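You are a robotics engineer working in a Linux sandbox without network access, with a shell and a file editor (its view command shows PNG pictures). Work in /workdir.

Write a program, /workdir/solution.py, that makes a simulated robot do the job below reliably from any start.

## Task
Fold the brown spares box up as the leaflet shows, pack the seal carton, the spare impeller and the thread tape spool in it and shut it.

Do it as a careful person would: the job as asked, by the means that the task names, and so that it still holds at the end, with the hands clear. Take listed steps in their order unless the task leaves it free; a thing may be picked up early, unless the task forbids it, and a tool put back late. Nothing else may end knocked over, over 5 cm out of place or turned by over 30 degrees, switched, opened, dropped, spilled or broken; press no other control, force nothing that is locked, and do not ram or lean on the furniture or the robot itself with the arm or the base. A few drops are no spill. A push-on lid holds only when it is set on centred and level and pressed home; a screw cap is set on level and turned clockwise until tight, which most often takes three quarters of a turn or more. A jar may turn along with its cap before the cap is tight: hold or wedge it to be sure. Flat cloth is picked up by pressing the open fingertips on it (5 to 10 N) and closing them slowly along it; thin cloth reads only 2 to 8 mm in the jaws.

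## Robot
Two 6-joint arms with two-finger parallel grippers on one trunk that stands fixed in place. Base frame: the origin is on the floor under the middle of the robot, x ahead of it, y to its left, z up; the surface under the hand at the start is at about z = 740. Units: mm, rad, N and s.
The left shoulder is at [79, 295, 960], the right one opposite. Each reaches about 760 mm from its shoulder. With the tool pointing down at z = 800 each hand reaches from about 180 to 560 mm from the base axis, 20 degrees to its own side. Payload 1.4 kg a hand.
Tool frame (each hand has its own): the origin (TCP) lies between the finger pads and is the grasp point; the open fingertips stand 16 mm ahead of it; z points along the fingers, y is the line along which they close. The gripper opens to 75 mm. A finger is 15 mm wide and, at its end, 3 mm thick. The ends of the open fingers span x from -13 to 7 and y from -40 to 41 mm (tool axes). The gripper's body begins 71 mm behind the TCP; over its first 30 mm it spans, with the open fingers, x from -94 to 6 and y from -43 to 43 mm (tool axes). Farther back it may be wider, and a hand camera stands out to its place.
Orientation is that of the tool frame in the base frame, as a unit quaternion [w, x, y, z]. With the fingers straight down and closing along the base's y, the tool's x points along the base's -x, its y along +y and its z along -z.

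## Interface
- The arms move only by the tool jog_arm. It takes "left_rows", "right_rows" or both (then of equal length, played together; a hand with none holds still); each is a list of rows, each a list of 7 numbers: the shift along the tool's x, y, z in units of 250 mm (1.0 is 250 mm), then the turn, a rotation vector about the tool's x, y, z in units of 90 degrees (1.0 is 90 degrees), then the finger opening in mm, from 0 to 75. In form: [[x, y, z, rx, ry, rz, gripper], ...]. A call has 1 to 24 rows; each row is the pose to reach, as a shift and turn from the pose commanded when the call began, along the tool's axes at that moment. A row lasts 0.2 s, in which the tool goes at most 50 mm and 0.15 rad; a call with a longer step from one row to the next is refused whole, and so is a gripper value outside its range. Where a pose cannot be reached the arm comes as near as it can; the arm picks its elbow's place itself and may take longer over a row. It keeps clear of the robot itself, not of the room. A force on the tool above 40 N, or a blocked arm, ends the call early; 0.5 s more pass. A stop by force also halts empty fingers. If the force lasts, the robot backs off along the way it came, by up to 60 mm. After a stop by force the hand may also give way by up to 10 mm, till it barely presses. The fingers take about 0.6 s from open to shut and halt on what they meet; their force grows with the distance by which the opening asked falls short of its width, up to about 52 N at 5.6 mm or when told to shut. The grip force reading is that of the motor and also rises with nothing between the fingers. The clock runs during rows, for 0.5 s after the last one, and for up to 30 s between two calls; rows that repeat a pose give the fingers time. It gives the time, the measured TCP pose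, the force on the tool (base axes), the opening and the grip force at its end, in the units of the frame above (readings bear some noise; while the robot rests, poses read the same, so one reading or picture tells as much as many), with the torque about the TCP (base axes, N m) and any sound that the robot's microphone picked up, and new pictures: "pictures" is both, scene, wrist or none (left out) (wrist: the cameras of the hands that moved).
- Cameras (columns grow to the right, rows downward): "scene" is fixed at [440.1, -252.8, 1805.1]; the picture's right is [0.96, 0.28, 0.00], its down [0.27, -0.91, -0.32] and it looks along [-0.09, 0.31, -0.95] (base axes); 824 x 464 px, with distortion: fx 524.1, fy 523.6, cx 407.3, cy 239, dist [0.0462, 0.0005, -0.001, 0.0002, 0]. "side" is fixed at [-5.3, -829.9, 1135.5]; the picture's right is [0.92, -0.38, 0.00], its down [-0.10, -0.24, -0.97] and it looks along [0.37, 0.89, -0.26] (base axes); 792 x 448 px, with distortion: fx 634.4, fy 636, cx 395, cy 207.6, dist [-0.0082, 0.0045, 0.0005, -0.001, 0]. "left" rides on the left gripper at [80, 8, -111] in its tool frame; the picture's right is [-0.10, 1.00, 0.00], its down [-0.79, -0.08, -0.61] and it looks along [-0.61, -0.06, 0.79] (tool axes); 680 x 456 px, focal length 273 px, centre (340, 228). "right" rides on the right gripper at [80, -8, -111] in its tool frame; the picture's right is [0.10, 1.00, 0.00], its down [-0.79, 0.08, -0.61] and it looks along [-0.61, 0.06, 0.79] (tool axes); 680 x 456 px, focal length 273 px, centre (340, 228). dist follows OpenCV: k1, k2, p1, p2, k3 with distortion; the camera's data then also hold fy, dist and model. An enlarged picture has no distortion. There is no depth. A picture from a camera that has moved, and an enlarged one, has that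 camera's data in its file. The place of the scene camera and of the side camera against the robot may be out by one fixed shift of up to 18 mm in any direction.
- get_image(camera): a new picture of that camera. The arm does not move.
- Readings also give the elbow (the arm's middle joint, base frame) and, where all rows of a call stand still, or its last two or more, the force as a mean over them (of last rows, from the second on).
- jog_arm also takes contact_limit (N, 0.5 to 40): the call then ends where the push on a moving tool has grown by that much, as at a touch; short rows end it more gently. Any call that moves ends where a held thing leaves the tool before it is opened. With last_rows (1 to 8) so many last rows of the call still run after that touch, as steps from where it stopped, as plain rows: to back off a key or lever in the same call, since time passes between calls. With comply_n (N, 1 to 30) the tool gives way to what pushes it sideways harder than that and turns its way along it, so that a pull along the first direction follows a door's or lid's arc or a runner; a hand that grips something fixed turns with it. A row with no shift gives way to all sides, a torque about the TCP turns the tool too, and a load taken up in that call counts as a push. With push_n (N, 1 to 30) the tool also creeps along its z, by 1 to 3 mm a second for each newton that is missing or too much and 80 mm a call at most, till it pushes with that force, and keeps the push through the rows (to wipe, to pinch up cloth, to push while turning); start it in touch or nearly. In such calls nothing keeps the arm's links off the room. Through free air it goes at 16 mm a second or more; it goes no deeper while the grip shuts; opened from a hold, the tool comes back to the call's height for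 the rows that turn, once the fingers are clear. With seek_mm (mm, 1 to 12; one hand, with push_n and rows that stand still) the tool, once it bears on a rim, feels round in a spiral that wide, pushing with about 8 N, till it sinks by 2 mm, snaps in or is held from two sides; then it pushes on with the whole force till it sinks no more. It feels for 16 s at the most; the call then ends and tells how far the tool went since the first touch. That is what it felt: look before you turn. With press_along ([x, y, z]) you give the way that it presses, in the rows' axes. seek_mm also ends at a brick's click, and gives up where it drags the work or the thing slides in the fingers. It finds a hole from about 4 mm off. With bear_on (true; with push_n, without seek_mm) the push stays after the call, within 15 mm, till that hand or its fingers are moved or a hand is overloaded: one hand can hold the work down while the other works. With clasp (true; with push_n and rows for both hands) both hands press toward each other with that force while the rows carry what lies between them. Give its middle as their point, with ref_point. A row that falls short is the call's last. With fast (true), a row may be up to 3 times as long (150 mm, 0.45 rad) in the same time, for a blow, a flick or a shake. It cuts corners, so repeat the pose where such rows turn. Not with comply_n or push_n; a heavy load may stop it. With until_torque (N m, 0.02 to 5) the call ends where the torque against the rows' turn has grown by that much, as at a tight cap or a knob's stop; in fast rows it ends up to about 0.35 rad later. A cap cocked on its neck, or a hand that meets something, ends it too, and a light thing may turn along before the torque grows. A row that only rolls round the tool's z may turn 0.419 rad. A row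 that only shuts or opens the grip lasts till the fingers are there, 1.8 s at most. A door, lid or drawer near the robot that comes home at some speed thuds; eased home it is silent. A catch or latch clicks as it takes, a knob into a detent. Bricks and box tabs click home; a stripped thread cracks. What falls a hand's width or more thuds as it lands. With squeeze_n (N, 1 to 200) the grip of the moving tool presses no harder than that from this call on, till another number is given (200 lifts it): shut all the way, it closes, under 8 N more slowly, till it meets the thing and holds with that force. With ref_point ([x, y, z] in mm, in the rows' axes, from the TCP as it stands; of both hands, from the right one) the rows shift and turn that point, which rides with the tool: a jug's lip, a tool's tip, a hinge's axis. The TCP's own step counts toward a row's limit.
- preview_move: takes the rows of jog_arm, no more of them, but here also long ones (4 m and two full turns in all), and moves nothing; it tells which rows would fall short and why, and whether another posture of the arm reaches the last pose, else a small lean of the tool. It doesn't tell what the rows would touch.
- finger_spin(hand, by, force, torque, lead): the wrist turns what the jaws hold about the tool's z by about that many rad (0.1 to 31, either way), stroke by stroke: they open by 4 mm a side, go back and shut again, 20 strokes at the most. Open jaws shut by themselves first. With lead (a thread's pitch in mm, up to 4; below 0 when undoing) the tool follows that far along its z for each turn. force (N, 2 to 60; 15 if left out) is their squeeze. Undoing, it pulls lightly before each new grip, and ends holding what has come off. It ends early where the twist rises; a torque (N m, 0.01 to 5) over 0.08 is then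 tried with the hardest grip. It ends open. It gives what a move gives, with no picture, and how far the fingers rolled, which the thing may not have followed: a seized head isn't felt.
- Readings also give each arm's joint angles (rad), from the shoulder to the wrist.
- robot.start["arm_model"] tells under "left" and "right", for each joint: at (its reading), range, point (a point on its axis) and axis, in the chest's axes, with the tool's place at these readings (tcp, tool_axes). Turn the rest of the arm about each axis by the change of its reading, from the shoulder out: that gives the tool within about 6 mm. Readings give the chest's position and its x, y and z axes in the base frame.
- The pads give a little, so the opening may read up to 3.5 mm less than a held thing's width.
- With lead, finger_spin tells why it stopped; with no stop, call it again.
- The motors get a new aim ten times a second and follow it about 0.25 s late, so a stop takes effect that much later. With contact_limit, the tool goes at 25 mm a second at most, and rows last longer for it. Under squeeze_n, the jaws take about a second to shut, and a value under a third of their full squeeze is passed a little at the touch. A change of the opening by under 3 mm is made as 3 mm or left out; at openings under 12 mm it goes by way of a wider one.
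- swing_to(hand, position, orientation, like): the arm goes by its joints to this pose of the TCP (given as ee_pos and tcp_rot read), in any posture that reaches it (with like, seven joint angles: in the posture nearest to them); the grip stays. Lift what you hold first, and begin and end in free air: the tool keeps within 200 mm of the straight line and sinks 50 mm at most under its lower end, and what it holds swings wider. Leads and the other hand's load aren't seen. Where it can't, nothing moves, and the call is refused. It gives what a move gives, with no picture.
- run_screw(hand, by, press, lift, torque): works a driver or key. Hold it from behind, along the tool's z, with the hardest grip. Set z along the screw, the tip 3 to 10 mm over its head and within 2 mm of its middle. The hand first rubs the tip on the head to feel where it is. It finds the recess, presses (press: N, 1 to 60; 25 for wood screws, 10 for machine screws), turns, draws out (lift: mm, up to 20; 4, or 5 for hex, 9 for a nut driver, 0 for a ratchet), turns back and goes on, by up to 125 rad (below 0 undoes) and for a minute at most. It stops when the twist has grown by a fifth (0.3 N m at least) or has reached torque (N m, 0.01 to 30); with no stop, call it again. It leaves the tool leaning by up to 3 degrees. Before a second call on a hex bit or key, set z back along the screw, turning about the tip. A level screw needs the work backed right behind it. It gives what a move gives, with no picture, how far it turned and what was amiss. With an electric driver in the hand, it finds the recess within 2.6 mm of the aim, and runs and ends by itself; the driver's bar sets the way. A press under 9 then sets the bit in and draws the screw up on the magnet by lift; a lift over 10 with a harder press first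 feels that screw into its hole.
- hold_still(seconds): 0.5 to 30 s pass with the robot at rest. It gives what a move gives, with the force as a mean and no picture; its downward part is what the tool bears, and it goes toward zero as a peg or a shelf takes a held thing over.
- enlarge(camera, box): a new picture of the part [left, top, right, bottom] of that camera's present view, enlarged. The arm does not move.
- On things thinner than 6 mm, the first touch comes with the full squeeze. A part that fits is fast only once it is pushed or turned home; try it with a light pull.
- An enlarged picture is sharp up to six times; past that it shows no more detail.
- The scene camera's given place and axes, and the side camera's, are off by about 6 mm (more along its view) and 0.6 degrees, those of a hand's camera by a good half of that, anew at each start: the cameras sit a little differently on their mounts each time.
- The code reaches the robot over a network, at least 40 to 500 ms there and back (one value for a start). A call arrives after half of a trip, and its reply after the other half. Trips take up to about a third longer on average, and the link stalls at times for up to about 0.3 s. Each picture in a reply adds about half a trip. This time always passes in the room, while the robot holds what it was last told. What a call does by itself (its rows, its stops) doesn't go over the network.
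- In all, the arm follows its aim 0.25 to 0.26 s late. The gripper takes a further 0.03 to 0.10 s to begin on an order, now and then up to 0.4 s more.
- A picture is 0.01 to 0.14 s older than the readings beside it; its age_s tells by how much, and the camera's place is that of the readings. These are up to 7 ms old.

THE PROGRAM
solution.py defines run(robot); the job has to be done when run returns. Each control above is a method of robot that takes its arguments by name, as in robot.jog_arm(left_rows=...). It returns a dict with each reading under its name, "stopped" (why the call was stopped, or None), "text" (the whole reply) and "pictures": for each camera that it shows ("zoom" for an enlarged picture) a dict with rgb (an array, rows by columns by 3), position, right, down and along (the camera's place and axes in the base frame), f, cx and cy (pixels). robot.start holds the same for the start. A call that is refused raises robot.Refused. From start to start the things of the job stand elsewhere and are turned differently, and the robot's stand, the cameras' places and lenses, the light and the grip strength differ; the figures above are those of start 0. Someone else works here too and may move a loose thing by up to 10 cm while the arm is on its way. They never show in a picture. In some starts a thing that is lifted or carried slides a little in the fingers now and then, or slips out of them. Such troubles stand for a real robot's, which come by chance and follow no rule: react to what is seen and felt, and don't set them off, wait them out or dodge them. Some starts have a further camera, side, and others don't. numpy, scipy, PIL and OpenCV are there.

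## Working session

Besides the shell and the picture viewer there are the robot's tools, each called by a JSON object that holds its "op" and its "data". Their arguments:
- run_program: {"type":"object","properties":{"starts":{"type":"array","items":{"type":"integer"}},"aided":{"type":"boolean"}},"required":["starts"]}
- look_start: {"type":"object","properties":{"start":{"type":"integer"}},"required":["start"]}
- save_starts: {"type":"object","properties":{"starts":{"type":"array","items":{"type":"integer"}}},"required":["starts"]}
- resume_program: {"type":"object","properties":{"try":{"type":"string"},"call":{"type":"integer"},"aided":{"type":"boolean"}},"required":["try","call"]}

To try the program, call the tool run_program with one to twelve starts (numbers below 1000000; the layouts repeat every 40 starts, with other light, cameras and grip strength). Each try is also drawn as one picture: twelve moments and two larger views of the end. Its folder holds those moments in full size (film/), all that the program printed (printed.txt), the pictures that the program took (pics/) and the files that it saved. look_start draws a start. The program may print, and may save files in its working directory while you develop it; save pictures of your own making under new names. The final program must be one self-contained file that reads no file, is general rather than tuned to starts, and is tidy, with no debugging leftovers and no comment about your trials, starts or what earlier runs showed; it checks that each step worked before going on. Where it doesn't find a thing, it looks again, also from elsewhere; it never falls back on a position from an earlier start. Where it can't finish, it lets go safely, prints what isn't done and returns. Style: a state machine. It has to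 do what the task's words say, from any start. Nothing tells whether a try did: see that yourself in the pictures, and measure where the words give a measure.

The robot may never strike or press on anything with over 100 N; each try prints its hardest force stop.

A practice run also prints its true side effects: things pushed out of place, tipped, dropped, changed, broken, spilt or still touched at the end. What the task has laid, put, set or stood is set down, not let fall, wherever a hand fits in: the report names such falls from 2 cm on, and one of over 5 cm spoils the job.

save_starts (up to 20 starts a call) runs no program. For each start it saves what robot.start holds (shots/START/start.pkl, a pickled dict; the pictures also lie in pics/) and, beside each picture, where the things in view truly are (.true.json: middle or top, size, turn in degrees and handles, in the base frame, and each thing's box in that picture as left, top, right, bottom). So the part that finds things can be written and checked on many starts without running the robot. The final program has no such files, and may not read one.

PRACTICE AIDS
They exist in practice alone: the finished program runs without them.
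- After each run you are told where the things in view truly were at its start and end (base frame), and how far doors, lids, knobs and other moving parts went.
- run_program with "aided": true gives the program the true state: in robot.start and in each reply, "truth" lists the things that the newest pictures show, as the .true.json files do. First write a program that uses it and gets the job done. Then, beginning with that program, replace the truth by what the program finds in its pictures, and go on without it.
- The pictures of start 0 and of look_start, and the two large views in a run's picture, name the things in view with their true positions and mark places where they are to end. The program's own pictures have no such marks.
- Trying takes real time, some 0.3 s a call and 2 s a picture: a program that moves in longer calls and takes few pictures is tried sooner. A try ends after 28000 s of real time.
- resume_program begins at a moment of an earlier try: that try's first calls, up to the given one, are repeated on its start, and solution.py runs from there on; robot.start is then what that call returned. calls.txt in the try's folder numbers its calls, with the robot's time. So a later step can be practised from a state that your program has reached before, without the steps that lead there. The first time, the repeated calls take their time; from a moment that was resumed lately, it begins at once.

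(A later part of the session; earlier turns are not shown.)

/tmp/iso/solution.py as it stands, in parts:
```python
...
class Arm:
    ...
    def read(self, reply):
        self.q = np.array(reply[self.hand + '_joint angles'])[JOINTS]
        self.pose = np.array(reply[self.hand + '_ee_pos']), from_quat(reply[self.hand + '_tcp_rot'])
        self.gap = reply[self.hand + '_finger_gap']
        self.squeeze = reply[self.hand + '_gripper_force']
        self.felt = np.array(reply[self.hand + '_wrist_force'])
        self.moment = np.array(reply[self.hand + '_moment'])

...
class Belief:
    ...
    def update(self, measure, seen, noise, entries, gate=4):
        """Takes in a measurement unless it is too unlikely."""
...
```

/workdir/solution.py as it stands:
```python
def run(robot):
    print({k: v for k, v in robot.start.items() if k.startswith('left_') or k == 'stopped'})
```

```bash
cd /workdir && sed -n 640,911p core.py
```

```text
class Rig:
    """Both arms, moved in true coordinates, and the cameras."""

    REST = {'left': (np.array([250, 450, 960.]), upright(-X)), 'right': (np.array([250, -480, 960.]), upright(-X))}
    PART_SQUEEZE = 20
    MOST_GIVE, MOST_LAG = .13, 84       # how far a joint and the tool may be held back before the arm counts as blocked

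    def __init__(self, robot):
        self.robot, self.belief = robot, Belief()
        self.arms = {hand: Arm(robot.start, hand) for hand in HANDS}
        self.reply = robot.start
        self.obstacles, self.clicks, self.last_moved = {}, 0, HANDS[0]

    def take(self, reply):
        self.reply = reply
        self.clicks += reply['text'].partition('heard:')[2].count('click')
        for arm in self.arms.values():
            arm.read(reply)

    def joints(self, hand):
        """The true joint angles."""
        arm = self.arms[hand]
        return arm.q + self.belief.offsets(hand) + arm.bend(arm.q, arm.force, arm.pose[0])[0]

    def tip(self, hand):
        return self.arms[hand].chain.tip(self.joints(hand))

    def solve(self, hand, tip, R, margin=.03):
        return self.arms[hand].chain.solve(tip, R, margin, self.belief.offsets(hand))

    def aim(self, hand):
        """The true joint angles that the arm was last sent to."""
        arm = self.arms[hand]
        return self.joints(hand) if arm.aim is None else arm.aim + self.belief.offsets(hand)

    def view(self, picture, camera):
        view = View(picture, camera)
        if camera in HANDS:
            arm = self.arms[camera]
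            view.chain, view.q = arm.chain, self.joints(camera) - self.belief.offsets(camera)
            view.mount, view.mount_axes = arm.pose[1].T @ (view.place - arm.pose[0]), view.axes @ arm.pose[1]
            eye = view.mount + self.belief.x[Belief.MOUNT[camera]][:3], view.mount_axes
            finger = np.array([(6, 0, 16), (6, 3, 16), (-5, 0, 16), (-47, 0, -27), (-95, 0, -47), (8, 11, -15),
                               (9, 26, -53), (9, 0, -58), (-95, 26, -54), (9, 24, -66)]) + arm.gap / 2 * Y
            for points in (finger, finger * [1, -1, 1], shell([-95, -45, -100], [10, 45, -54], 200)):
                view.hide_hull(points, *eye)
            if arm.load is not None:
                view.hide_hull(arm.load, *eye)
        for hand, arm in self.arms.items():
            if hand != camera:
                view.hide(arm.chain.surface(self.joints(hand), arm.gap, LINKS), *self.belief.camera(view), 14)
        view.hide_shelf(*self.belief.camera(view))
        return view

    def glance(self, hand):
        """A picture from a hand's camera."""
        view = self.view(self.robot.get_image(camera=hand)['pictures'][hand], hand)
        if self.arms[hand].gap > 74:
            self.belief.see_fingers(view)
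        self.belief.renew(Belief.PLAY[hand], 0, [.002, .003, .003, .004, .004, .004])
        return view

    def overview(self):
        return self.view(self.robot.get_image(camera='scene')['pictures']['scene'], 'scene')

    def row(self, hand, q, grip, force, at):
        """The command that brings the links to q while the point `at` pushes with `force`."""
        arm = self.arms[hand]
        aim = q - self.belief.offsets(hand)
        if arm.aim is not None:
            arm.sense = np.clip(arm.sense + (aim - arm.aim) / .003, -1, 1)
        arm.aim, arm.force, arm.grip = aim, force, grip
        give, (p, _, points, axes) = arm.bend(q, force, at)[1], arm.chain.links(q)
        arm.eased = 1 / max(1, np.abs(give).max() / self.MOST_GIVE, np.linalg.norm(give @ np.cross(axes, p - points)) / self.MOST_LAG)
        beyond, give = arm.bend(q, force * arm.eased, at)
        return (*arm.chain.links(aim - beyond + give + FRICTION * arm.sense + arm.trim)[:2], grip)

    def line(self, hand, tip=None, R=None, grip=None, force=None, step=20, rows=1, point=(0, 0, 0)):
        """Rows along a straight line; what is left out stays. `point`, from the tips in the tool's axes, pushes."""
        arm, q = self.arms[hand], self.aim(hand)
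        (tip0, R0), grip0, force0 = arm.chain.tip(q), arm.grip, arm.force
        shift = np.zeros(3) if tip is None else tip - tip0
        spin = np.zeros(3) if R is None else log_rot(R @ R0.T)
        more = np.zeros(3) if force is None else force - force0
        wider = 0 if grip is None else grip - grip0
        count = int(np.ceil(max(rows, np.linalg.norm(shift) / step, np.linalg.norm(spin) / .09, np.linalg.norm(more) / 4)))
        out = []
        for s in np.arange(1, count + 1) / count:
            t, Rs = tip0 + s * shift, exp_rot(s * spin) @ R0
            q = self.solve(hand, t, Rs, -.02)
            if q is None:
                raise Trouble(f'the {hand} hand cannot reach {t.round()}')
            out.append(self.row(hand, q, grip0 + s * wider, force0 + s * more, t + Rs @ point))
        return out

    def play(self, hand, rows, **options):
        """Sends rows to an arm, in steps and calls that are not too long."""
        arm, self.last_moved = self.arms[hand], hand
        while rows:
            steps = []
            for (p0, R0, *_), (p, R, grip) in zip([arm.command] + rows, rows):
                spin = log_rot(R @ R0.T)
                count = int(max(np.linalg.norm(p - p0) / 45, np.linalg.norm(spin) / .135)) + 1
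                steps += [(p0 + s * (p - p0), exp_rot(s * spin) @ R0, grip) for s in np.arange(1, count + 1) / count]
            (p0, R0), part, rows = arm.command, steps[:24], steps[24:]
            self.take(self.robot.jog_arm(**options, **{hand + '_rows': [
                [*map(float, R0.T @ (p - p0) / 250), *map(float, log_rot(R0.T @ R) / rad(90)), float(np.clip(grip, 0, 75))]
                for p, R, grip in part]}))
            arm.command = part[-1][:2]
            stop, short = self.reply['stopped'], re.search(r'out of reach.*?row (\d+)', self.reply['text'])
            if short and not stop:      # the command stays as near to that row as it could come
                arm.rest()
                arm.command = part[min(int(short.group(1)), len(part)) - 1][:2]
                raise Trouble(f'the {hand} hand falls short of where it was sent')
            if not stop:
                continue
            second = self.arms[other(hand)]     # a stop sets the commands of both arms to their poses
            wanted, arm.command, second.command = second.command, arm.pose, second.pose
            arm.exact = second.exact = False
            if 'left the tool' not in stop:     # which is also said of card that shifts between the fingers
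                arm.rest()
                second.rest()
                raise Trouble(f'a move was stopped: {stop}')
            if second.force.any():
                self.press_again(second.hand, *wanted)
                self.last_moved = hand
            row = re.search(r'row (\d+)', stop)
            rows = part[min(int(row.group(1)) if row else 24, len(part) - 1):] + rows

    def press_again(self, hand, place, R):
        """Takes up a push that a stop has ended, though not from so far beyond that the arm would count as blocked."""
        arm, farthest = self.arms[hand], 96
        lag = place - arm.pose[0]
        self.play(hand, [(arm.pose[0] + lag * farthest / max(np.linalg.norm(lag), farthest), R, arm.grip)] * 2)

    def move(self, hand, *legs, **options):
        """Plays straight legs, each a dict of line()'s arguments."""
        self.play(hand, [row for leg in legs for row in self.line(hand, **leg)], **options)

    def make_exact(self, hand):
        """Rows count from the last command, which a stop leaves in doubt; a swing on the spot sets it anew."""
        arm = self.arms[hand]
        place, R = arm.command
        with suppress(self.robot.Refused):
            self.take(self.robot.swing_to(hand=hand, position=place.tolist(), like=self.reply[hand + '_joint angles'],
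                                          orientation=np.roll(Rotation.from_matrix(R).as_quat(), 1).tolist()))
            arm.exact = not self.reply['stopped']

    def settle(self, hand, tolerance=1.0):
        """Makes up for the joints' friction until a hand in free air is where it was sent."""
        arm, q = self.arms[hand], self.aim(hand)
        tip, _ = arm.chain.tip(q)
        _, _, points, axes = arm.chain.links(q)
        levers = np.linalg.norm(np.cross(axes, tip - points), axis=1)
        for _ in range(6):
            if np.linalg.norm(self.tip(hand)[0] - tip) < tolerance:
                break
            error = q - self.joints(hand)
            error[np.abs(error) * levers < .35 * tolerance] = 0
            sense = np.where(error, np.sign(error), arm.sense)
            arm.trim = np.clip(arm.trim + error - .15 * FRICTION * (sense - arm.sense), -.025, .025)
            arm.sense = sense
            self.play(hand, [self.row(hand, q, arm.grip, arm.force, tip)] * 2)

    def touch_down(self, hand):
        """Lowers a hand in steps until the bench bears it; False if there is nothing to bear it."""
        arm, heights = self.arms[hand], [np.inf, self.tip(hand)[0][2]]
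        for _ in range(9):
            self.shift(hand, -4 * Z)
            heights.append(self.tip(hand)[0][2])
            if heights[-3] - heights[-1] < 2.5 or heights[-2] - heights[-1] < 1.5 and arm.felt[2] > 3:
                return True
        return heights[-1] > BENCH - 20

    def shift(self, hand, *moves):
        """Moves a hand slowly on from where it was last sent."""
        tips = self.arms[hand].chain.tip(self.aim(hand))[0] + np.cumsum(moves, 0)
        self.move(hand, *(dict(tip=tip, step=3) for tip in tips), dict())

    def arm_trees(self, hand, joints, gaps):
        """Trees of an arm in some postures: as it truly stands, and as the robot takes it to stand when it keeps clear of itself."""
        chain, offsets = self.arms[hand].chain, self.belief.offsets(hand)
        return tuple(cKDTree(np.vstack([chain.surface(q - off, gap, radii) for q, gap in zip(joints, gaps)]))
                     for off, radii in ((0, LINKS), (offsets, KEPT_CLEAR)))

    def parked_trees(self, hand):
        return self.arm_trees(hand, [self.arms[hand].chain.solve(*self.REST[hand])], [75])

    def surroundings(self, hand):
        """Trees of all that a hand has to keep clear of: the things, and the other arm."""
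        (R, t), second = self.belief.box(), other(hand)
        return (cKDTree(np.vstack([panel_points(self.belief.angles()) @ R.T + t, *self.obstacles.values()])),
                *self.arm_trees(second, [self.aim(second)], [self.arms[second].gap]))

    def clearance(self, hand, q, gap, trees, bench=True):
        arm, read = self.arms[hand], q - self.belief.offsets(hand)
        points, wider = arm.chain.surface(q, gap), arm.chain.surface(read, gap, KEPT_CLEAR)
        if arm.load is not None:
            p, R = arm.chain.links(q)[:2]
            points = np.vstack([points, arm.load @ R.T + p])
        room = [tree.query(p, distance_upper_bound=40)[0].min() for tree, p in zip(trees, (points, points, wider))]
        room += [arm.chain.room_to_upper_arm(read), trunk_distance(points).min()]
        if room[-1] < 50:
            room.append(trunk_distance(arm.chain.surface(read, gap)).min() - 3)
        return min(*room, points[:, 2].min() - BENCH if bench else 40, 40)

    def travel(self, hand, tip, R, grip):
        """Takes a hand through free air to a pose."""
        arm = self.arms[hand]
        if not arm.exact:
            self.make_exact(hand)
        start, goal = self.aim(hand), self.solve(hand, tip, R, -.01)
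        if goal is None:
            raise Trouble(f'the {hand} hand cannot reach {tip.round()}')
        trees, gap, arm.trim = self.surroundings(hand), max(grip, arm.gap), np.zeros(6)
        ends = [(arm.chain.tip(q)[0], self.clearance(hand, q, gap, trees)) for q in (start, goal)]

        def steps(a, b, size):
            return np.linspace(a, b, int(np.abs(b - a).max() / size) + 2)[1:]

        def free(a, b, margin):
            for q in steps(a, b, .05):
                here = arm.chain.tip(q)[0]
                wanted = min([margin] + [room - 2 + margin / 150 * np.linalg.norm(here - end) for end, room in ends])
                if self.clearance(hand, q, gap, trees) < wanted:
                    return False
            return True

        def raised(q, by):
            t, Rq = arm.chain.tip(q)
            for way in (Z, unit(Z - Rq[:, 2]), -Rq[:, 2]):
                up = self.solve(hand, t + by * way, Rq)
                if up is not None:
                    return up
            return q - by / 400 * np.array([0, 1, 0, 0, 0, 0])

        routes = [[]] + [[raised(start, a), raised(goal, b)] for a, b in ((40, 40), (90, 40), (40, 90), (100, 100), (170, 170))]
        random, offsets = np.random.default_rng(0), self.belief.offsets(hand)
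        routes += [[r[0], raised((r[0] + r[1]) / 2, 60) + random.normal(0, .25, 6), r[1]] for r in routes[1:] * 8]
        for margin, via in [(25, via) for via in routes[:14]] + [(margin, via) for margin in (16, 9) for via in routes]:
            route = [start] + [np.clip(q - offsets, arm.chain.low + .04, arm.chain.high - .04) + offsets for q in via] + [goal]
            if all(free(a, b, margin) for a, b in zip(route, route[1:])):
                path = [q for a, b in zip(route, route[1:]) for q in steps(a, b, .055)]
                return self.play(hand, [self.row(hand, q, grip, np.zeros(3), tip) for q in path + [goal]],
                                 squeeze_n=200 if arm.load is None else self.PART_SQUEEZE)
        raise Trouble(f'the {hand} hand finds no free way to {tip.round()}')

    def park(self, hand):
        tip, R = self.REST[hand]
        if np.linalg.norm(self.tip(hand)[0] - tip) > 40:
            self.travel(hand, tip, R, 75)

    def dwell(self, seconds):
        self.take(self.robot.hold_still(seconds=seconds))

    def back_off(self, hand):
        """Sets down what a hand carries, lets go and draws the fingers out."""
        arm = self.arms[hand]
        if arm.load is not None and arm.gap > 15:
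            with suppress(Trouble):
                self.move(hand, dict(tip=self.tip(hand)[0] * [1, 1, 0] + (BENCH + 5) * Z, step=5), contact_limit=8)
        arm.load, arm.aim = None, None
        tip, R = self.tip(hand)
        if tip[2] > BENCH + 200:
            return
        with suppress(Trouble):
            self.move(hand, dict(force=0 * Z, rows=2), dict(grip=min(arm.gap + (26 if arm.gap < 36 else 10), 75), rows=4), squeeze_n=200)
        away = unit((tip - self.tip(other(hand))[0]) * [1, 1, 0])
        for aside, way in product((0, .4, 1), (-R[:, 2], unit(Z - R[:, 2]), Z)):
            if self.solve(hand, tip + 60 * (way + aside * away), R) is not None:
                with suppress(Trouble):
                    return self.move(hand, dict(tip=tip + 60 * (way + aside * away), step=8))
```

```bash
cd /workdir && cp cand_122.py solution.py; cat > brk.py <<'E'
import glob,re,ast,numpy as np
rows=[]
for f in sorted(glob.glob('runs/*/log.txt')):
    if int(f.split('/')[1][:3])<85: continue
    L=open(f).read().split('\n'); ang={}; cur={}
    for i,l in enumerate(L):
        ds=re.findall(r"\{[^}]*\}",l)
        if ds and l.startswith((' ','pinched')) and not l.startswith('  '):
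            try: ang.update(ast.literal_eval(ds[-1]))
            except Exception: pass
        a=tuple(ang.get(k,0) for k in 'FTI')
        m=re.search(r"\[([^\]]*)\] F\[([^\]]*)\] g([\d.]+)",l)
        if l.startswith(' deep'):
            cur.setdefault('n',0); cur['n']+=1; cur.update(deeper=float(l.split()[1]),short=float(l.split()[2]),a0=a,g=float(m.group(3)))
        elif l.startswith(' top') and cur: cur.update(a1=a,p=np.array(m.group(1).split(),float),f=np.array(m.group(2).split(),float),g1=float(m.group(3)))
        elif l.startswith(' again') and cur: cur.update(p2=np.array(m.group(1).split(),float))
        elif l.startswith(' seen') and 'p2' in cur and 'a2' not in cur: cur.update(a2=a,est=ds[0])
        elif l.startswith(' roll') and 'a2' in cur: cur.update(a3=a); rows.append((f.split('/')[1],cur)); cur={}
        elif l.startswith('=='): cur={}
rows.sort(key=lambda r:r[1]['a1'][1])
import pickle; pickle.dump(rows,open('brk.pkl','wb'))
print(len(rows))
for n,c in rows[:32]+rows[40::8]:
    print(n[:3]+n[9:],c['n'],f"d{c['deeper']:+.1f} s{c['short']:+.1f}",c['a0'],'top',c['a1'],c['p'][1:],c['f'][1:],c['g1'],'ag',c['p2'][1:],'rest',c['a2'],re.sub(r"[{}'FTI:]",'',c['est']),'roll',c['a3'])
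E
python brk.py
```

```text
Traceback (most recent call last):
  File "/workdir/brk.py", line 14, in <module>
    cur.setdefault('n',0); cur['n']+=1; cur.update(deeper=float(l.split()[1]),short=float(l.split()[2]),a0=a,g=float(m.group(3)))
                                                          ~~~~~^^^^^^^^^^^^^^
ValueError: could not convert string to float: '['
```

```bash
cd /workdir && sed -i "s/if l.startswith(' deep'):/if l.startswith(' deep') and l.split()[1][0] not in '[{' and l.split()[2][0] not in '[{':/" brk.py && python brk.py
```

```text
101
101155 1 d+0.0 s+1.0 (47.2, 1.5, 8.4) top (20.7, 1.5, 10.3) [-119.5   25. ] [0.2 7.3] 2.4 ag [-69.7  58.7] rest (47.7, 51.8, 10.5)  49+-1.2,  49+-3.6,  13+-3.2 roll (90.5, 97.9, 51.8)
111245 1 d+0.0 s+0.3 (45.1, 3.5, 7.8) top (23.5, 3.5, 9.0) [-118.5   25. ] [0.3 5.7] 2.3 ag [-69.6  56.8] rest (48.2, 3.5, 11.6)  50+-1.3,  49+-3.8,  12+-3.2 roll (90.3, 97.5, 53.1)
101152 2 d-1.4 s-0.8 (50.1, 3.7, 8.1) top (23.4, 3.7, 10.0) [-119.3   25.5] [-0.3  5.1] 2.4 ag [-69.5  56. ] rest (47.6, 31.9, 11.4)  48+-1.0,  49+-3.6,  13+-3.2 roll (90.5, 97.8, 48.7)
114277 4 d+0.9 s+2.1 (48.4, -2.7, 11.9) top (12.9, 70.9, 38.1) [-119.1   22.7] [-0.5  3.9] 2.3 ag [-71.4  63.6] rest (41.9, 40.4, 17.4)  41+-1.3,  46+-3.6,  12+-3.5 roll (0.0, 112.8, 29.4)
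113269 3 d-0.6 s+1.4 (46.0, -3.0, 14.0) top (11.4, 74.6, 35.9) [-119.4   20. ] [-1.   3.5] 2.4 ag [-70.3  60.7] rest (42.6, 42.7, 18.7)  43+-1.8,  49+-3.6,  15+-3.5 roll (89.4, 97.0, 53.2)
113290 3 d+0.1 s-0.1 (52.5, 0.9, 5.9) top (31.0, 81.5, 9.6) [-113.6   31. ] [-0.8  6.5] 2.4 ag [-65.7  57. ] rest (51.1, 46.4, 11.0)  50+-1.1,  48+-3.6,  11+-3.2 roll (72.9, 22.3, 94.4)
09821 1 d+0.0 s-1.8 (47.4, 4.7, 8.2) top (28.2, 81.6, 13.6) [-115.8   28.5] [1.4 5.9] 2.6 ag [-69.4  56.4] rest (49.0, 46.5, 12.2)  48+-1.4,  48+-3.6,  12+-3.3 roll (90.5, 97.9, 50.4)
101128 1 d+0.0 s-1.0 (48.5, 2.2, 7.2) top (30.8, 82.6, 9.0) [-115.5   31.5] [-0.8  6.3] 2.2 ag [-65.9  57.2] rest (50.7, 47.4, 11.4)  50+-1.4,  48+-3.6,  11+-3.3 roll (90.5, 97.3, 50.5)
117325 1 d+0.0 s-0.2 (44.5, 3.2, 8.7) top (27.1, 83.8, 12.6) [-116.4   28.3] [0.7 7. ] 2.4 ag [-68.3  56.9] rest (49.5, 47.2, 12.6)  51+-1.1,  48+-3.6,  11+-3.2 roll (88.9, 97.1, 53.0)
0928 1 d+0.0 s-0.6 (49.0, 4.3, 6.0) top (29.6, 83.9, 9.1) [-114.4   30.1] [1.  7.4] 2.4 ag [-66.8  56.5] rest (50.4, 47.8, 10.8)  50+-1.1,  48+-3.6,  11+-3.2 roll (90.5, 97.8, 50.9)
117303 1 d+0.0 s+0.3 (47.3, 3.5, 6.4) top (26.1, 84.0, 14.3) [-117.5   28.7] [0.4 7. ] 2.8 ag [-70.   58.1] rest (49.2, 48.3, 11.7)  49+-1.1,  48+-3.6,  12+-3.2 roll (90.5, 97.4, 53.2)
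110223 1 d+0.0 s-0.5 (43.8, 3.4, 9.6) top (25.5, 84.1, 14.4) [-116.1   27. ] [0.5 6.8] 2.8 ag [-69.1  56.7] rest (48.6, 47.9, 13.0)  49+-1.1,  48+-3.6,  13+-3.2 roll (89.2, 96.9, 53.5)
09937 1 d+0.0 s-0.6 (46.3, 3.9, 8.4) top (26.7, 84.5, 11.2) [-116.5   29.8] [-0.1  6.1] 2.6 ag [-70.6  58.4] rest (48.3, 48.5, 11.3)  48+-1.1,  48+-3.6,  12+-3.2 roll (90.4, 97.6, 51.0)
117324 1 d+0.0 s-1.0 (49.0, 6.1, 4.8) top (26.9, 84.5, 12.6) [-119.4   29. ] [0.4 8.5] 2.6 ag [-68.1  57.8] rest (49.9, 48.3, 11.3)  50+-1.2,  48+-3.6,  12+-3.2 roll (90.5, 97.7, 51.8)
09828 1 d+0.0 s+0.3 (46.8, 2.5, 7.4) top (27.1, 84.6, 10.4) [-116.8   29. ] [-0.6  6.8] 2.4 ag [-69.7  57.6] rest (49.3, 48.7, 10.6)  49+-1.1,  48+-3.6,  12+-3.2 roll (90.5, 97.6, 52.3)
110203 1 d+0.0 s+1.1 (44.1, -0.4, 13.5) top (15.8, 84.6, 22.4) [-118.8   24. ] [-0.3  3.7] 2.3 ag [-71.3  61.7] rest (44.7, 49.0, 15.7)  46+-1.1,  49+-3.6,  14+-3.2 roll (90.3, 97.2, 52.9)
08813 1 d+0.0 s-1.3 (48.3, 5.3, 5.7) top (25.2, 84.7, 12.5) [-115.8   28.9] [0.  7.8] 2.5 ag [-86.2  55.7] rest (44.1, 48.6, 13.5)  44+-1.7,  45+-5.3,  18+-4.8 roll (90.5, 97.9, 51.2)
117321 1 d+0.0 s-0.5 (46.4, 2.5, 7.9) top (26.8, 84.8, 11.1) [-114.5   29.3] [0.9 7.4] 2.5 ag [-67.9  58.5] rest (48.2, 49.0, 12.3)  48+-1.2,  49+-3.6,  13+-3.2 roll (89.4, 97.2, 54.0)
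117328 1 d+0.0 s-0.2 (47.3, 3.8, 6.1) top (28.1, 84.8, 9.3) [-115.8   28.9] [-0.1  7.4] 2.6 ag [-69.8  56.4] rest (48.6, 48.8, 10.5)  49+-1.1,  48+-3.6,  11+-3.2 roll (90.5, 98.0, 51.1)
09932 1 d+0.0 s+0.2 (48.7, 2.3, 7.4) top (27.3, 85.0, 10.1) [-117.    29.2] [0.4 5.4] 2.4 ag [-67.9  57.1] rest (49.6, 48.2, 11.2)  50+-1.0,  48+-3.6,  11+-3.2 roll (90.4, 97.8, 50.4)
0898 1 d+0.0 s-1.0 (47.2, 4.1, 7.5) top (28.2, 85.1, 9.3) [-114.7   28.8] [-0.3  7.1] 2.4 ag [-83.4  57.3] rest (46.5, 48.1, 13.8)  48+-1.1,  45+-5.2,  16+-4.8 roll (90.5, 97.8, 51.2)
113262 1 d+0.0 s-0.9 (50.1, 3.1, 8.5) top (27.8, 85.1, 9.7) [-116.7   28.3] [-0.5  7.4] 2.4 ag [-70.3  56. ] rest (49.5, 49.2, 11.7)  50+-1.3,  48+-3.6,  12+-3.2 roll (90.5, 97.5, 53.8)
117323 1 d+0.0 s+1.2 (47.5, -2.2, 12.9) top (12.9, 85.1, 24.9) [-119.8   20.2] [-0.   3.6] 2.3 ag [-70.2  60.9] rest (44.5, 49.3, 14.9)  45+-1.2,  49+-3.6,  15+-3.2 roll (89.5, 97.6, 53.8)
09211 3 d-0.5 s+0.2 (48.7, 2.5, 6.0) top (25.2, 85.2, 14.0) [-119.    28.6] [1.5 7. ] 2.5 ag [-71.7  58.6] rest (48.3, 48.8, 12.0)  49+-1.2,  48+-3.6,  12+-3.2 roll (90.5, 97.8, 53.5)
08914 1 d+0.0 s-1.0 (51.9, 2.3, 7.0) top (27.5, 85.3, 9.5) [-114.6   30.4] [-0.5  6.8] 2.2 ag [-85.4  56.4] rest (46.6, 49.4, 13.3)  48+-1.2,  45+-5.3,  17+-4.7 roll (90.5, 98.0, 52.1)
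111242 1 d+0.0 s+0.9 (48.5, 4.1, 5.0) top (25.7, 85.5, 13.3) [-119.2   28.4] [1.1 7.2] 2.7 ag [-70.7  58.2] rest (49.2, 49.0, 11.1)  50+-1.1,  48+-3.6,  12+-3.2 roll (90.4, 97.6, 53.1)
113272 3 d-1.3 s-0.8 (48.7, 2.8, 6.5) top (26.5, 85.5, 10.7) [-118.2   28.9] [1.1 5.7] 2.4 ag [-69.   57.6] rest (48.3, 49.3, 11.3)  49+-1.0,  48+-3.5,  12+-3.2 roll (90.5, 97.9, 51.4)
101156 1 d+0.0 s+0.2 (46.9, 2.6, 8.5) top (26.0, 85.8, 11.6) [-117.2   28.7] [1.5 7.5] 2.5 ag [-66.   58.5] rest (50.0, 47.1, 11.7)  50+-1.4,  48+-3.7,  12+-3.3 roll (90.1, 97.2, 51.6)
110225 1 d+0.0 s+0.7 (48.5, 2.8, 8.3) top (26.2, 86.0, 11.6) [-118.6   28.6] [1.  7.1] 2.6 ag [-65.9  58.4] rest (49.3, 48.3, 11.6)  49+-1.2,  48+-3.6,  12+-3.2 roll (90.5, 97.3, 53.3)
114297 1 d+0.0 s-0.2 (47.4, 4.0, 6.0) top (26.8, 86.1, 11.3) [-118.3   29.2] [1.1 7.8] 2.4 ag [-69.2  58.1] rest (48.8, 49.2, 11.3)  49+-1.2,  49+-3.6,  12+-3.2 roll (90.3, 97.2, 53.9)
09829 2 d+1.1 s-1.4 (48.7, 2.0, 7.4) top (25.8, 86.3, 11.2) [-117.2   27.7] [1.  7.7] 2.4 ag [-70.1  58.6] rest (48.6, 49.6, 10.8)  49+-1.2,  49+-3.6,  12+-3.2 roll (90.5, 97.8, 51.7)
110206 4 d-1.3 s+2.4 (44.1, -0.5, 13.5) top (14.2, 86.3, 23.2) [-119.6   20.3] [-0.6  2.9] 2.6 ag [-71.3  59.2] rest (44.5, 49.9, 15.0)  46+-1.3,  49+-3.7,  14+-3.2 roll (89.4, 97.2, 53.4)
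09824 1 d+0.0 s-1.9 (45.6, 6.5, 4.6) top (25.0, 88.2, 9.8) [-118.3   27.3] [1.5 7.7] 2.4 ag [-68.5  57.7] rest (48.4, 50.0, 11.0)  49+-1.0,  48+-3.6,  12+-3.2 roll (90.4, 97.9, 52.0)
09931 1 d+0.0 s-0.3 (45.3, -0.9, 12.2) top (14.5, 89.1, 19.1) [-117.3   19.7] [-0.2  3.5] 2.4 ag [-69.3  58.6] rest (44.6, 49.3, 14.1)  45+-1.3,  49+-3.6,  14+-3.2 roll (89.3, 97.4, 51.7)
101143 1 d+0.0 s+1.1 (46.3, -0.3, 12.3) top (15.6, 90.9, 16.4) [-118.2   22.5] [-0.4  3.7] 2.5 ag [-70.3  60.5] rest (44.4, 51.2, 13.8)  45+-1.1,  50+-3.5,  14+-3.2 roll (89.9, 97.4, 52.2)
111241 1 d+0.0 s+1.4 (47.8, -1.6, 12.6) top (9.9, 92.9, 20.5) [-117.9   17.8] [-1.   2.9] 2.5 ag [-69.2  60.9] rest (43.5, 53.0, 13.7)  45+-1.2,  50+-3.6,  15+-3.2 roll (89.9, 97.6, 52.1)
114273 1 d+0.0 s+0.4 (48.6, 2.8, 8.2) top (19.8, 94.1, 9.2) [-118.9   23.3] [-0.   5.2] 2.4 ag [-68.7  58.1] rest (46.9, 51.3, 11.4)  47+-1.3,  49+-3.6,  13+-3.2 roll (90.4, 98.0, 50.4)
08810 1 d+0.0 s+0.6 (49.6, -0.2, 8.7) top (15.9, 95.0, 12.4) [-118.7   19.3] [-1.1  3.4] 2.4 ag [-88.   58.1] rest (38.4, 52.6, 16.0)  39+-1.2,  47+-5.2,  21+-4.7 roll (89.2, 96.6, 51.5)
09934 1 d+0.0 s+0.1 (50.6, 2.0, 6.9) top (18.1, 96.1, 8.9) [-119.    21.9] [-1.2  3.1] 2.2 ag [-70.4  58.1] rest (45.5, 50.7, 11.1)  46+-1.3,  49+-3.6,  13+-3.3 roll (90.4, 98.0, 51.5)
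0889 1 d+0.0 s-0.8 (48.0, 1.3, 10.3) top (13.3, 97.3, 12.5) [-118.4   19.7] [-1.3  2.9] 2.6 ag [-87.7  58. ] rest (36.0, 55.5, 16.3)  37+-1.7,  49+-5.2,  22+-4.8 roll (89.6, 97.6, 51.8)
```

```bash
cd /workdir && grep -n "does not bend" runs/*/log.txt runs/*/printed.txt | cut -c1-150; python - <<'E'
import pickle,numpy as np
R=[(n,c) for n,c in pickle.load(open('brk.pkl','rb')) if c['a1'][1]>20]
print('short est bins: n, T0 mean/min, Ttop mean/min, Ftop, rest sum')
for lo,hi in ((-9,-1.5),(-1.5,-1),(-1,-.5),(-.5,0),(0,.5),(.5,1),(1,1.5),(1.5,9)):
    S=[c for n,c in R if lo<=c['short']<hi]
    if S: print(lo,hi,len(S),np.round([np.mean([c['a0'][1] for c in S]),min(c['a0'][1] for c in S),np.mean([c['a1'][1] for c in S]),min(c['a1'][1] for c in S),np.mean([c['a1'][0] for c in S]),np.mean([c['a2'][1]+c['a2'][2] for c in S])],1), 'I top max',max(c['a1'][2] for c in S))
print('tries',np.bincount([c['n'] for n,c in R]))
for n,c in sorted(R,key=lambda r:r[1]['short'])[:10]: print(n,c['short'],c['a0'],c['a1'],c['a2'],c['a3'])
E
grep -A28 " again" runs/113_start290/log.txt | cut -c1-190 | head -70
```

```text
short est bins: n, T0 mean/min, Ttop mean/min, Ftop, rest sum
-9 -1.5 5 [ 5.5  4.7 88.8 81.6 25.  61.7] I top max 13.6
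-1.5 -1 2 [ 3.6  2.  85.5 84.7 25.5 61.2] I top max 12.5
-1 -0.5 21 [ 3.7  1.3 88.  82.6 24.8 61.8] I top max 14.4
-0.5 0 22 [ 2.2 -0.9 90.9 81.5 20.7 62.3] I top max 19.1
0 0.5 14 [ 2.9 -1.2 89.3 84.  22.5 61.2] I top max 22.9
0.5 1 17 [ 1.4 -0.2 93.5 85.5 17.  64.1] I top max 18.3
1 1.5 14 [-0.3 -3.  90.4 74.6 15.  63. ] I top max 35.9
1.5 9 3 [-0.7 -2.7 84.3 70.9 13.6 62. ] I top max 38.1
tries [ 0 68 17  8  5]
098_start24 -1.87 (45.6, 6.5, 4.6) (25.0, 88.2, 9.8) (48.4, 50.0, 11.0) (90.4, 97.9, 52.0)
098_start30 -1.79 (49.0, 5.8, 4.1) (27.3, 87.3, 8.2) (50.2, 48.4, 10.2) (90.5, 98.0, 52.6)
098_start21 -1.77 (47.4, 4.7, 8.2) (28.2, 81.6, 13.6) (49.0, 46.5, 12.2) (90.5, 97.9, 50.4)
092_start16 -1.57 (48.3, 5.2, 4.8) (24.2, 89.0, 10.3) (47.8, 51.6, 10.7) (90.5, 97.7, 51.6)
089_start17 -1.54 (47.6, 5.5, 3.5) (20.5, 98.1, 3.5) (43.0, 56.0, 11.7) (89.7, 97.4, 52.5)
098_start29 -1.43 (48.7, 2.0, 7.4) (25.8, 86.3, 11.2) (48.6, 49.6, 10.8) (90.5, 97.8, 51.7)
088_start13 -1.27 (48.3, 5.3, 5.7) (25.2, 84.7, 12.5) (44.1, 48.6, 13.5) (90.5, 97.9, 51.2)
089_start8 -0.99 (47.2, 4.1, 7.5) (28.2, 85.1, 9.3) (46.5, 48.1, 13.8) (90.5, 97.8, 51.2)
117_start324 -0.98 (49.0, 6.1, 4.8) (26.9, 84.5, 12.6) (49.9, 48.3, 11.3) (90.5, 97.7, 51.8)
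089_start14 -0.98 (51.9, 2.3, 7.0) (27.5, 85.3, 9.5) (46.6, 49.4, 13.3) (90.5, 98.0, 52.1)
 again {'RF': 89.6, 'F': 89.7, 'T': 28.7, 'I': 2.5, 'LF': 89.9} [408, 20] 8.0 [  2.1 -65.7  57. ] F[-0.6 -4.   1.4] g2.0/52.2 hold 11.4
 seen {'F': '50+-1.1', 'T': '48+-3.6', 'I': '11+-3.2'} {'F': 51.1, 'T': 46.4, 'I': 11.0, 'LF': 88.0} [408, 20] 8.0
  settle [-0.2  0.5  2.4] -> [-0.5  0.4 -1.6] 1 calls; trim [ 0.   5.3  2.2 -7.1  0.   0. ]
 up 1.0 [-0.4  0.3 -1.6] {'RF': 91.6, 'B': 2.0, 'F': 90.5, 'LF': 92.2} [408, 20] 8.0 tilt 2 744.0 [ -0.4 -39.   71.6] F[-1.  -4.   0.8] g75.1/0.0 hold 12.0
 roll [ 1.2 -5.9 39.7] {'RF': 87.8, 'B': -2.6, 'F': 72.9, 'T': 22.3, 'I': 94.4, 'lid': 1.8, 'L': 87.5, 'LF': 87.8} [408, 21] 8.0 tilt 1 742.0 [  1.2 -56.9  49.7] F[-2.  -0.8 22.1] g53.0/49.9
 clamp {'F': 71.4} [408, 21] 8.0 tilt 1 743.0 [  1.3 -59.4  49.6] F[-3.   0.3 16.7] g53.0/51.1 hold 11.5
  # 392 stopped in row 6 (right hand): the force on the tool passed its limit at 40 N (the readings are from after the stop); the commanded pose is now the measured one
While rolling the front wall over the ears: a move was stopped: stopped in row 6 (right hand): the force on the tool passed its limit at 40 N (the readings are from after the stop); the comm
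== RECOVER call 392 t=955 box (402,21,7)
  (look047 left 0.89)
  (look048 right 0.82)
== FRONT_WALL call 409 t=1002 box (395,31,7)
plan right ('F', 1, 10, 0) ('hold', 150, 210, -15)
 up 1.0 [0.1 1.4 3.1] {'B': 2.4, 'F': 90.4, 'T': 35.7, 'I': 55.6, 'lid': 0.0, 'LF': 90.2} [403, 30] 8.0 tilt 2 744.0 [  0.1 -37.9  76.2] F[-1.7 -4.7  0.6] g75.1/0.1 hold 11.3
 roll [-1.9 -1.1 -3.6] {'R': 88.6, 'B': -0.0, 'F': 88.0, 'T': 65.6, 'I': 84.7} [403, 31] 8.0 [ -1.9 -52.1   6.4] F[-0.3  1.1  2. ] g35.7/0.6 hold 11.3
 clamp {'B': 1.0, 'F': 89.8, 'T': 69.6, 'I': 108.2} [403, 31] 8.0 tilt 1 743.0 [ -1.7 -63.6   6.5] F[ 0.3  0.8 -1.2] g11.2/4.1 hold 11.9
 drag 12 -32.0 {'B': -0.0, 'T': 75.0, 'I': 105.3, 'L': 88.6} [403, 31] 8.0 [  0.9 -60.9   9.5] F[ 0.8  0.9 17.4] g9.2/9.3 hold 11.7
 drag 18 -32.0 {'T': 76.2, 'I': 104.1} [403, 31] 8.0 [  2.7 -61.6  22.4] F[ 1.   0.6 22.5] g8.8/20.2 hold 11.1
 seen {'F': '87+-1.1', 'T': '80+-7.6', 'I': '98+-8.0'} {} [403, 31] 8.0
 clamp {} [403, 31] 8.0 [ -0.5 -63.8   8.3] F[0.4 0.6 0.5] g11.6/0.0 hold 10.6
 drag 12 -32.0 {'T': 79.4, 'I': 101.0} [403, 31] 8.0 [  2.4 -61.9  10.8] F[ 1.9  1.8 18.6] g9.2/9.4 hold 10.8
 drag 18 -32.0 {'T': 76.8, 'I': 103.6} [403, 31] 8.0 [  1.7 -61.9  21.8] F[ 1.2 -0.2 22.7] g8.8/31.4 hold 11.6
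 seen {'F': '87+-1.0', 'T': '81+-7.6', 'I': '98+-8.0'} {} [403, 31] 8.0
== FRONT_WALL call 488 t=1150 box (396,32,8)
plan right ('F', 1, 10, 0) ('hold', 150, 210, -15)
 clamp {} [403, 31] 8.0 [ -1.4 -63.    8.1] F[-0.7 -1.3  0.1] g11.9/0.0 hold 10.9
 drag 12 -32.0 {'T': 78.7, 'I': 101.7} [403, 30] 8.0 [  0.1 -61.7   9.9] F[ 1.8  1.3 18.2] g9.2/7.6 hold 10.7
 drag 18 -32.0 {'T': 76.6, 'I': 103.7} [403, 30] 8.0 [  0.9 -61.5  22.3] F[ 0.6 -0.8 24. ] g8.8/33.9 hold 11.1
 seen {'F': '87+-1.0', 'T': '81+-7.6', 'I': '98+-8.0'} {} [403, 30] 8.0
```

```bash
cd /workdir && cat > tck.py <<'E'
import glob,re,ast,numpy as np,sys
ray=lambda a:np.array([np.cos(np.radians(a)),np.sin(np.radians(a))])
rows=[]
for f in sorted(glob.glob('runs/*/log.txt')):
    if int(f.split('/')[1][:3])<int(sys.argv[1]): continue
    ang={}; cur=None
    for l in open(f):
        ds=re.findall(r"\{[^}]*\}",l)
        if ds and l.startswith((' ','pinched')) and not l.startswith('  '):
            try: ang.update(ast.literal_eval(ds[-1]))
            except Exception: pass
        a=tuple(ang.get(k,0) for k in 'FTI')
        m=re.search(r"\[([^\]]*)\] F\[([^\]]*)\] g([\d.]+)",l)
        if l.startswith(' up') and m:
            t=re.search(r'tilt (\d+)',l); tilt=int(t.group(1)) if t else 0
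            p=np.array(m.group(1).split(),float); x,w=-(p[1]+66.5),p[2]
            e=55*ray(a[0])+6.9*ray(a[0]+a[1])+52.6*ray(sum(a))+[0,1.5]
            cur=(f.split('/')[1],a,tilt,round(float((np.array([x,w])-e)@ray(50)),1),(round(x,1),w),e.round(1))
        elif l.startswith(' roll') and cur: rows.append((*cur,a,m.group(3))); cur=None
rows.sort(key=lambda r:r[3])
print(len(rows),np.percentile([r[3] for r in rows],[5,25,50,75,95]))
for r in rows[:14]+[r for r in rows[14:] if r[6][1]<90]: print(*r)
E
python tck.py 92
```

```text
99 [ 1.01  4.15  5.4   7.3  11.31]
114_start277 (34.0, 62.3, 14.4) 16 -48.9 (np.float64(-29.1), np.float64(70.9)) [26.2 88.3] (59.6, 16.7, 83.7) 49.8
114_start277 (36.3, 40.1, 48.0) 14 -37.7 (np.float64(-26.1), np.float64(70.5)) [16.2 84.2] (61.6, 16.5, 95.9) 51.4
114_start277 (51.3, 33.6, 56.3) 13 -22.5 (np.float64(-27.1), np.float64(72.6)) [-6.  84.3] (72.5, 14.3, 104.2) 49.3
114_start277 (89.7, 40.4, 17.4) 2 -0.6 (np.float64(-28.8), np.float64(72.7)) [-48.5  90. ] (0.0, 112.8, 29.4) 35.8
113_start269 (87.3, 42.7, 18.7) 2 0.2 (np.float64(-29.0), np.float64(74.4)) [-46.8  89.1] (89.4, 97.0, 53.2) 35.4
113_start290 (90.5, 46.4, 11.0) 2 1.1 (np.float64(-27.5), np.float64(71.6)) [-50.1  89.2] (72.9, 22.3, 94.4) 53.0
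098_start30 (90.5, 48.4, 10.2) 1 2.4 (np.float64(-28.6), np.float64(72.5)) [-50.8  88. ] (90.5, 98.0, 52.6) 34.6
110_start206 (87.3, 49.9, 15.0) 3 2.4 (np.float64(-29.3), np.float64(72.3)) [-49.   85.7] (89.4, 97.2, 53.4) 35.3
114_start279 (90.5, 47.2, 11.0) 1 2.5 (np.float64(-29.0), np.float64(73.7)) [-50.5  88.5] (90.5, 97.4, 53.5) 34.7
110_start223 (89.2, 47.9, 13.0) 1 2.8 (np.float64(-29.3), np.float64(73.8)) [-49.9  87.4] (89.2, 96.9, 53.5) 35.8
114_start270 (90.5, 50.1, 10.0) 3 2.8 (np.float64(-29.7), np.float64(71.9)) [-51.6  86.7] (90.5, 97.5, 52.7) 35.8
114_start276 (86.5, 52.5, 13.4) 3 2.9 (np.float64(-29.4), np.float64(73.1)) [-48.5  85.3] (89.5, 97.4, 50.8) 36.3
099_start32 (90.4, 48.2, 11.2) 2 3.0 (np.float64(-28.8), np.float64(72.8)) [-51.   87.5] (90.4, 97.8, 50.4) 35.8
098_start21 (90.5, 46.5, 12.2) 1 3.2 (np.float64(-27.4), np.float64(72.7)) [-50.7  88.1] (90.5, 97.9, 50.4) 35.2
098_start22 (93.5, 49.0, 8.8) 3 8.3 (np.float64(-27.1), np.float64(73.3)) [-55.   85.9] (93.5, 49.0, 35.1) 37.6
114_start277 (85.1, 32.3, 61.7) 3 21.2 (np.float64(-27.7), np.float64(71.3)) [-51.1  63.3] (88.0, 65.4, 86.0) 34.6
113_start290 (90.4, 35.7, 55.6) 2 30.3 (np.float64(-28.6), np.float64(76.2)) [-57.   60.5] (88.0, 65.6, 84.7) 35.7
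```

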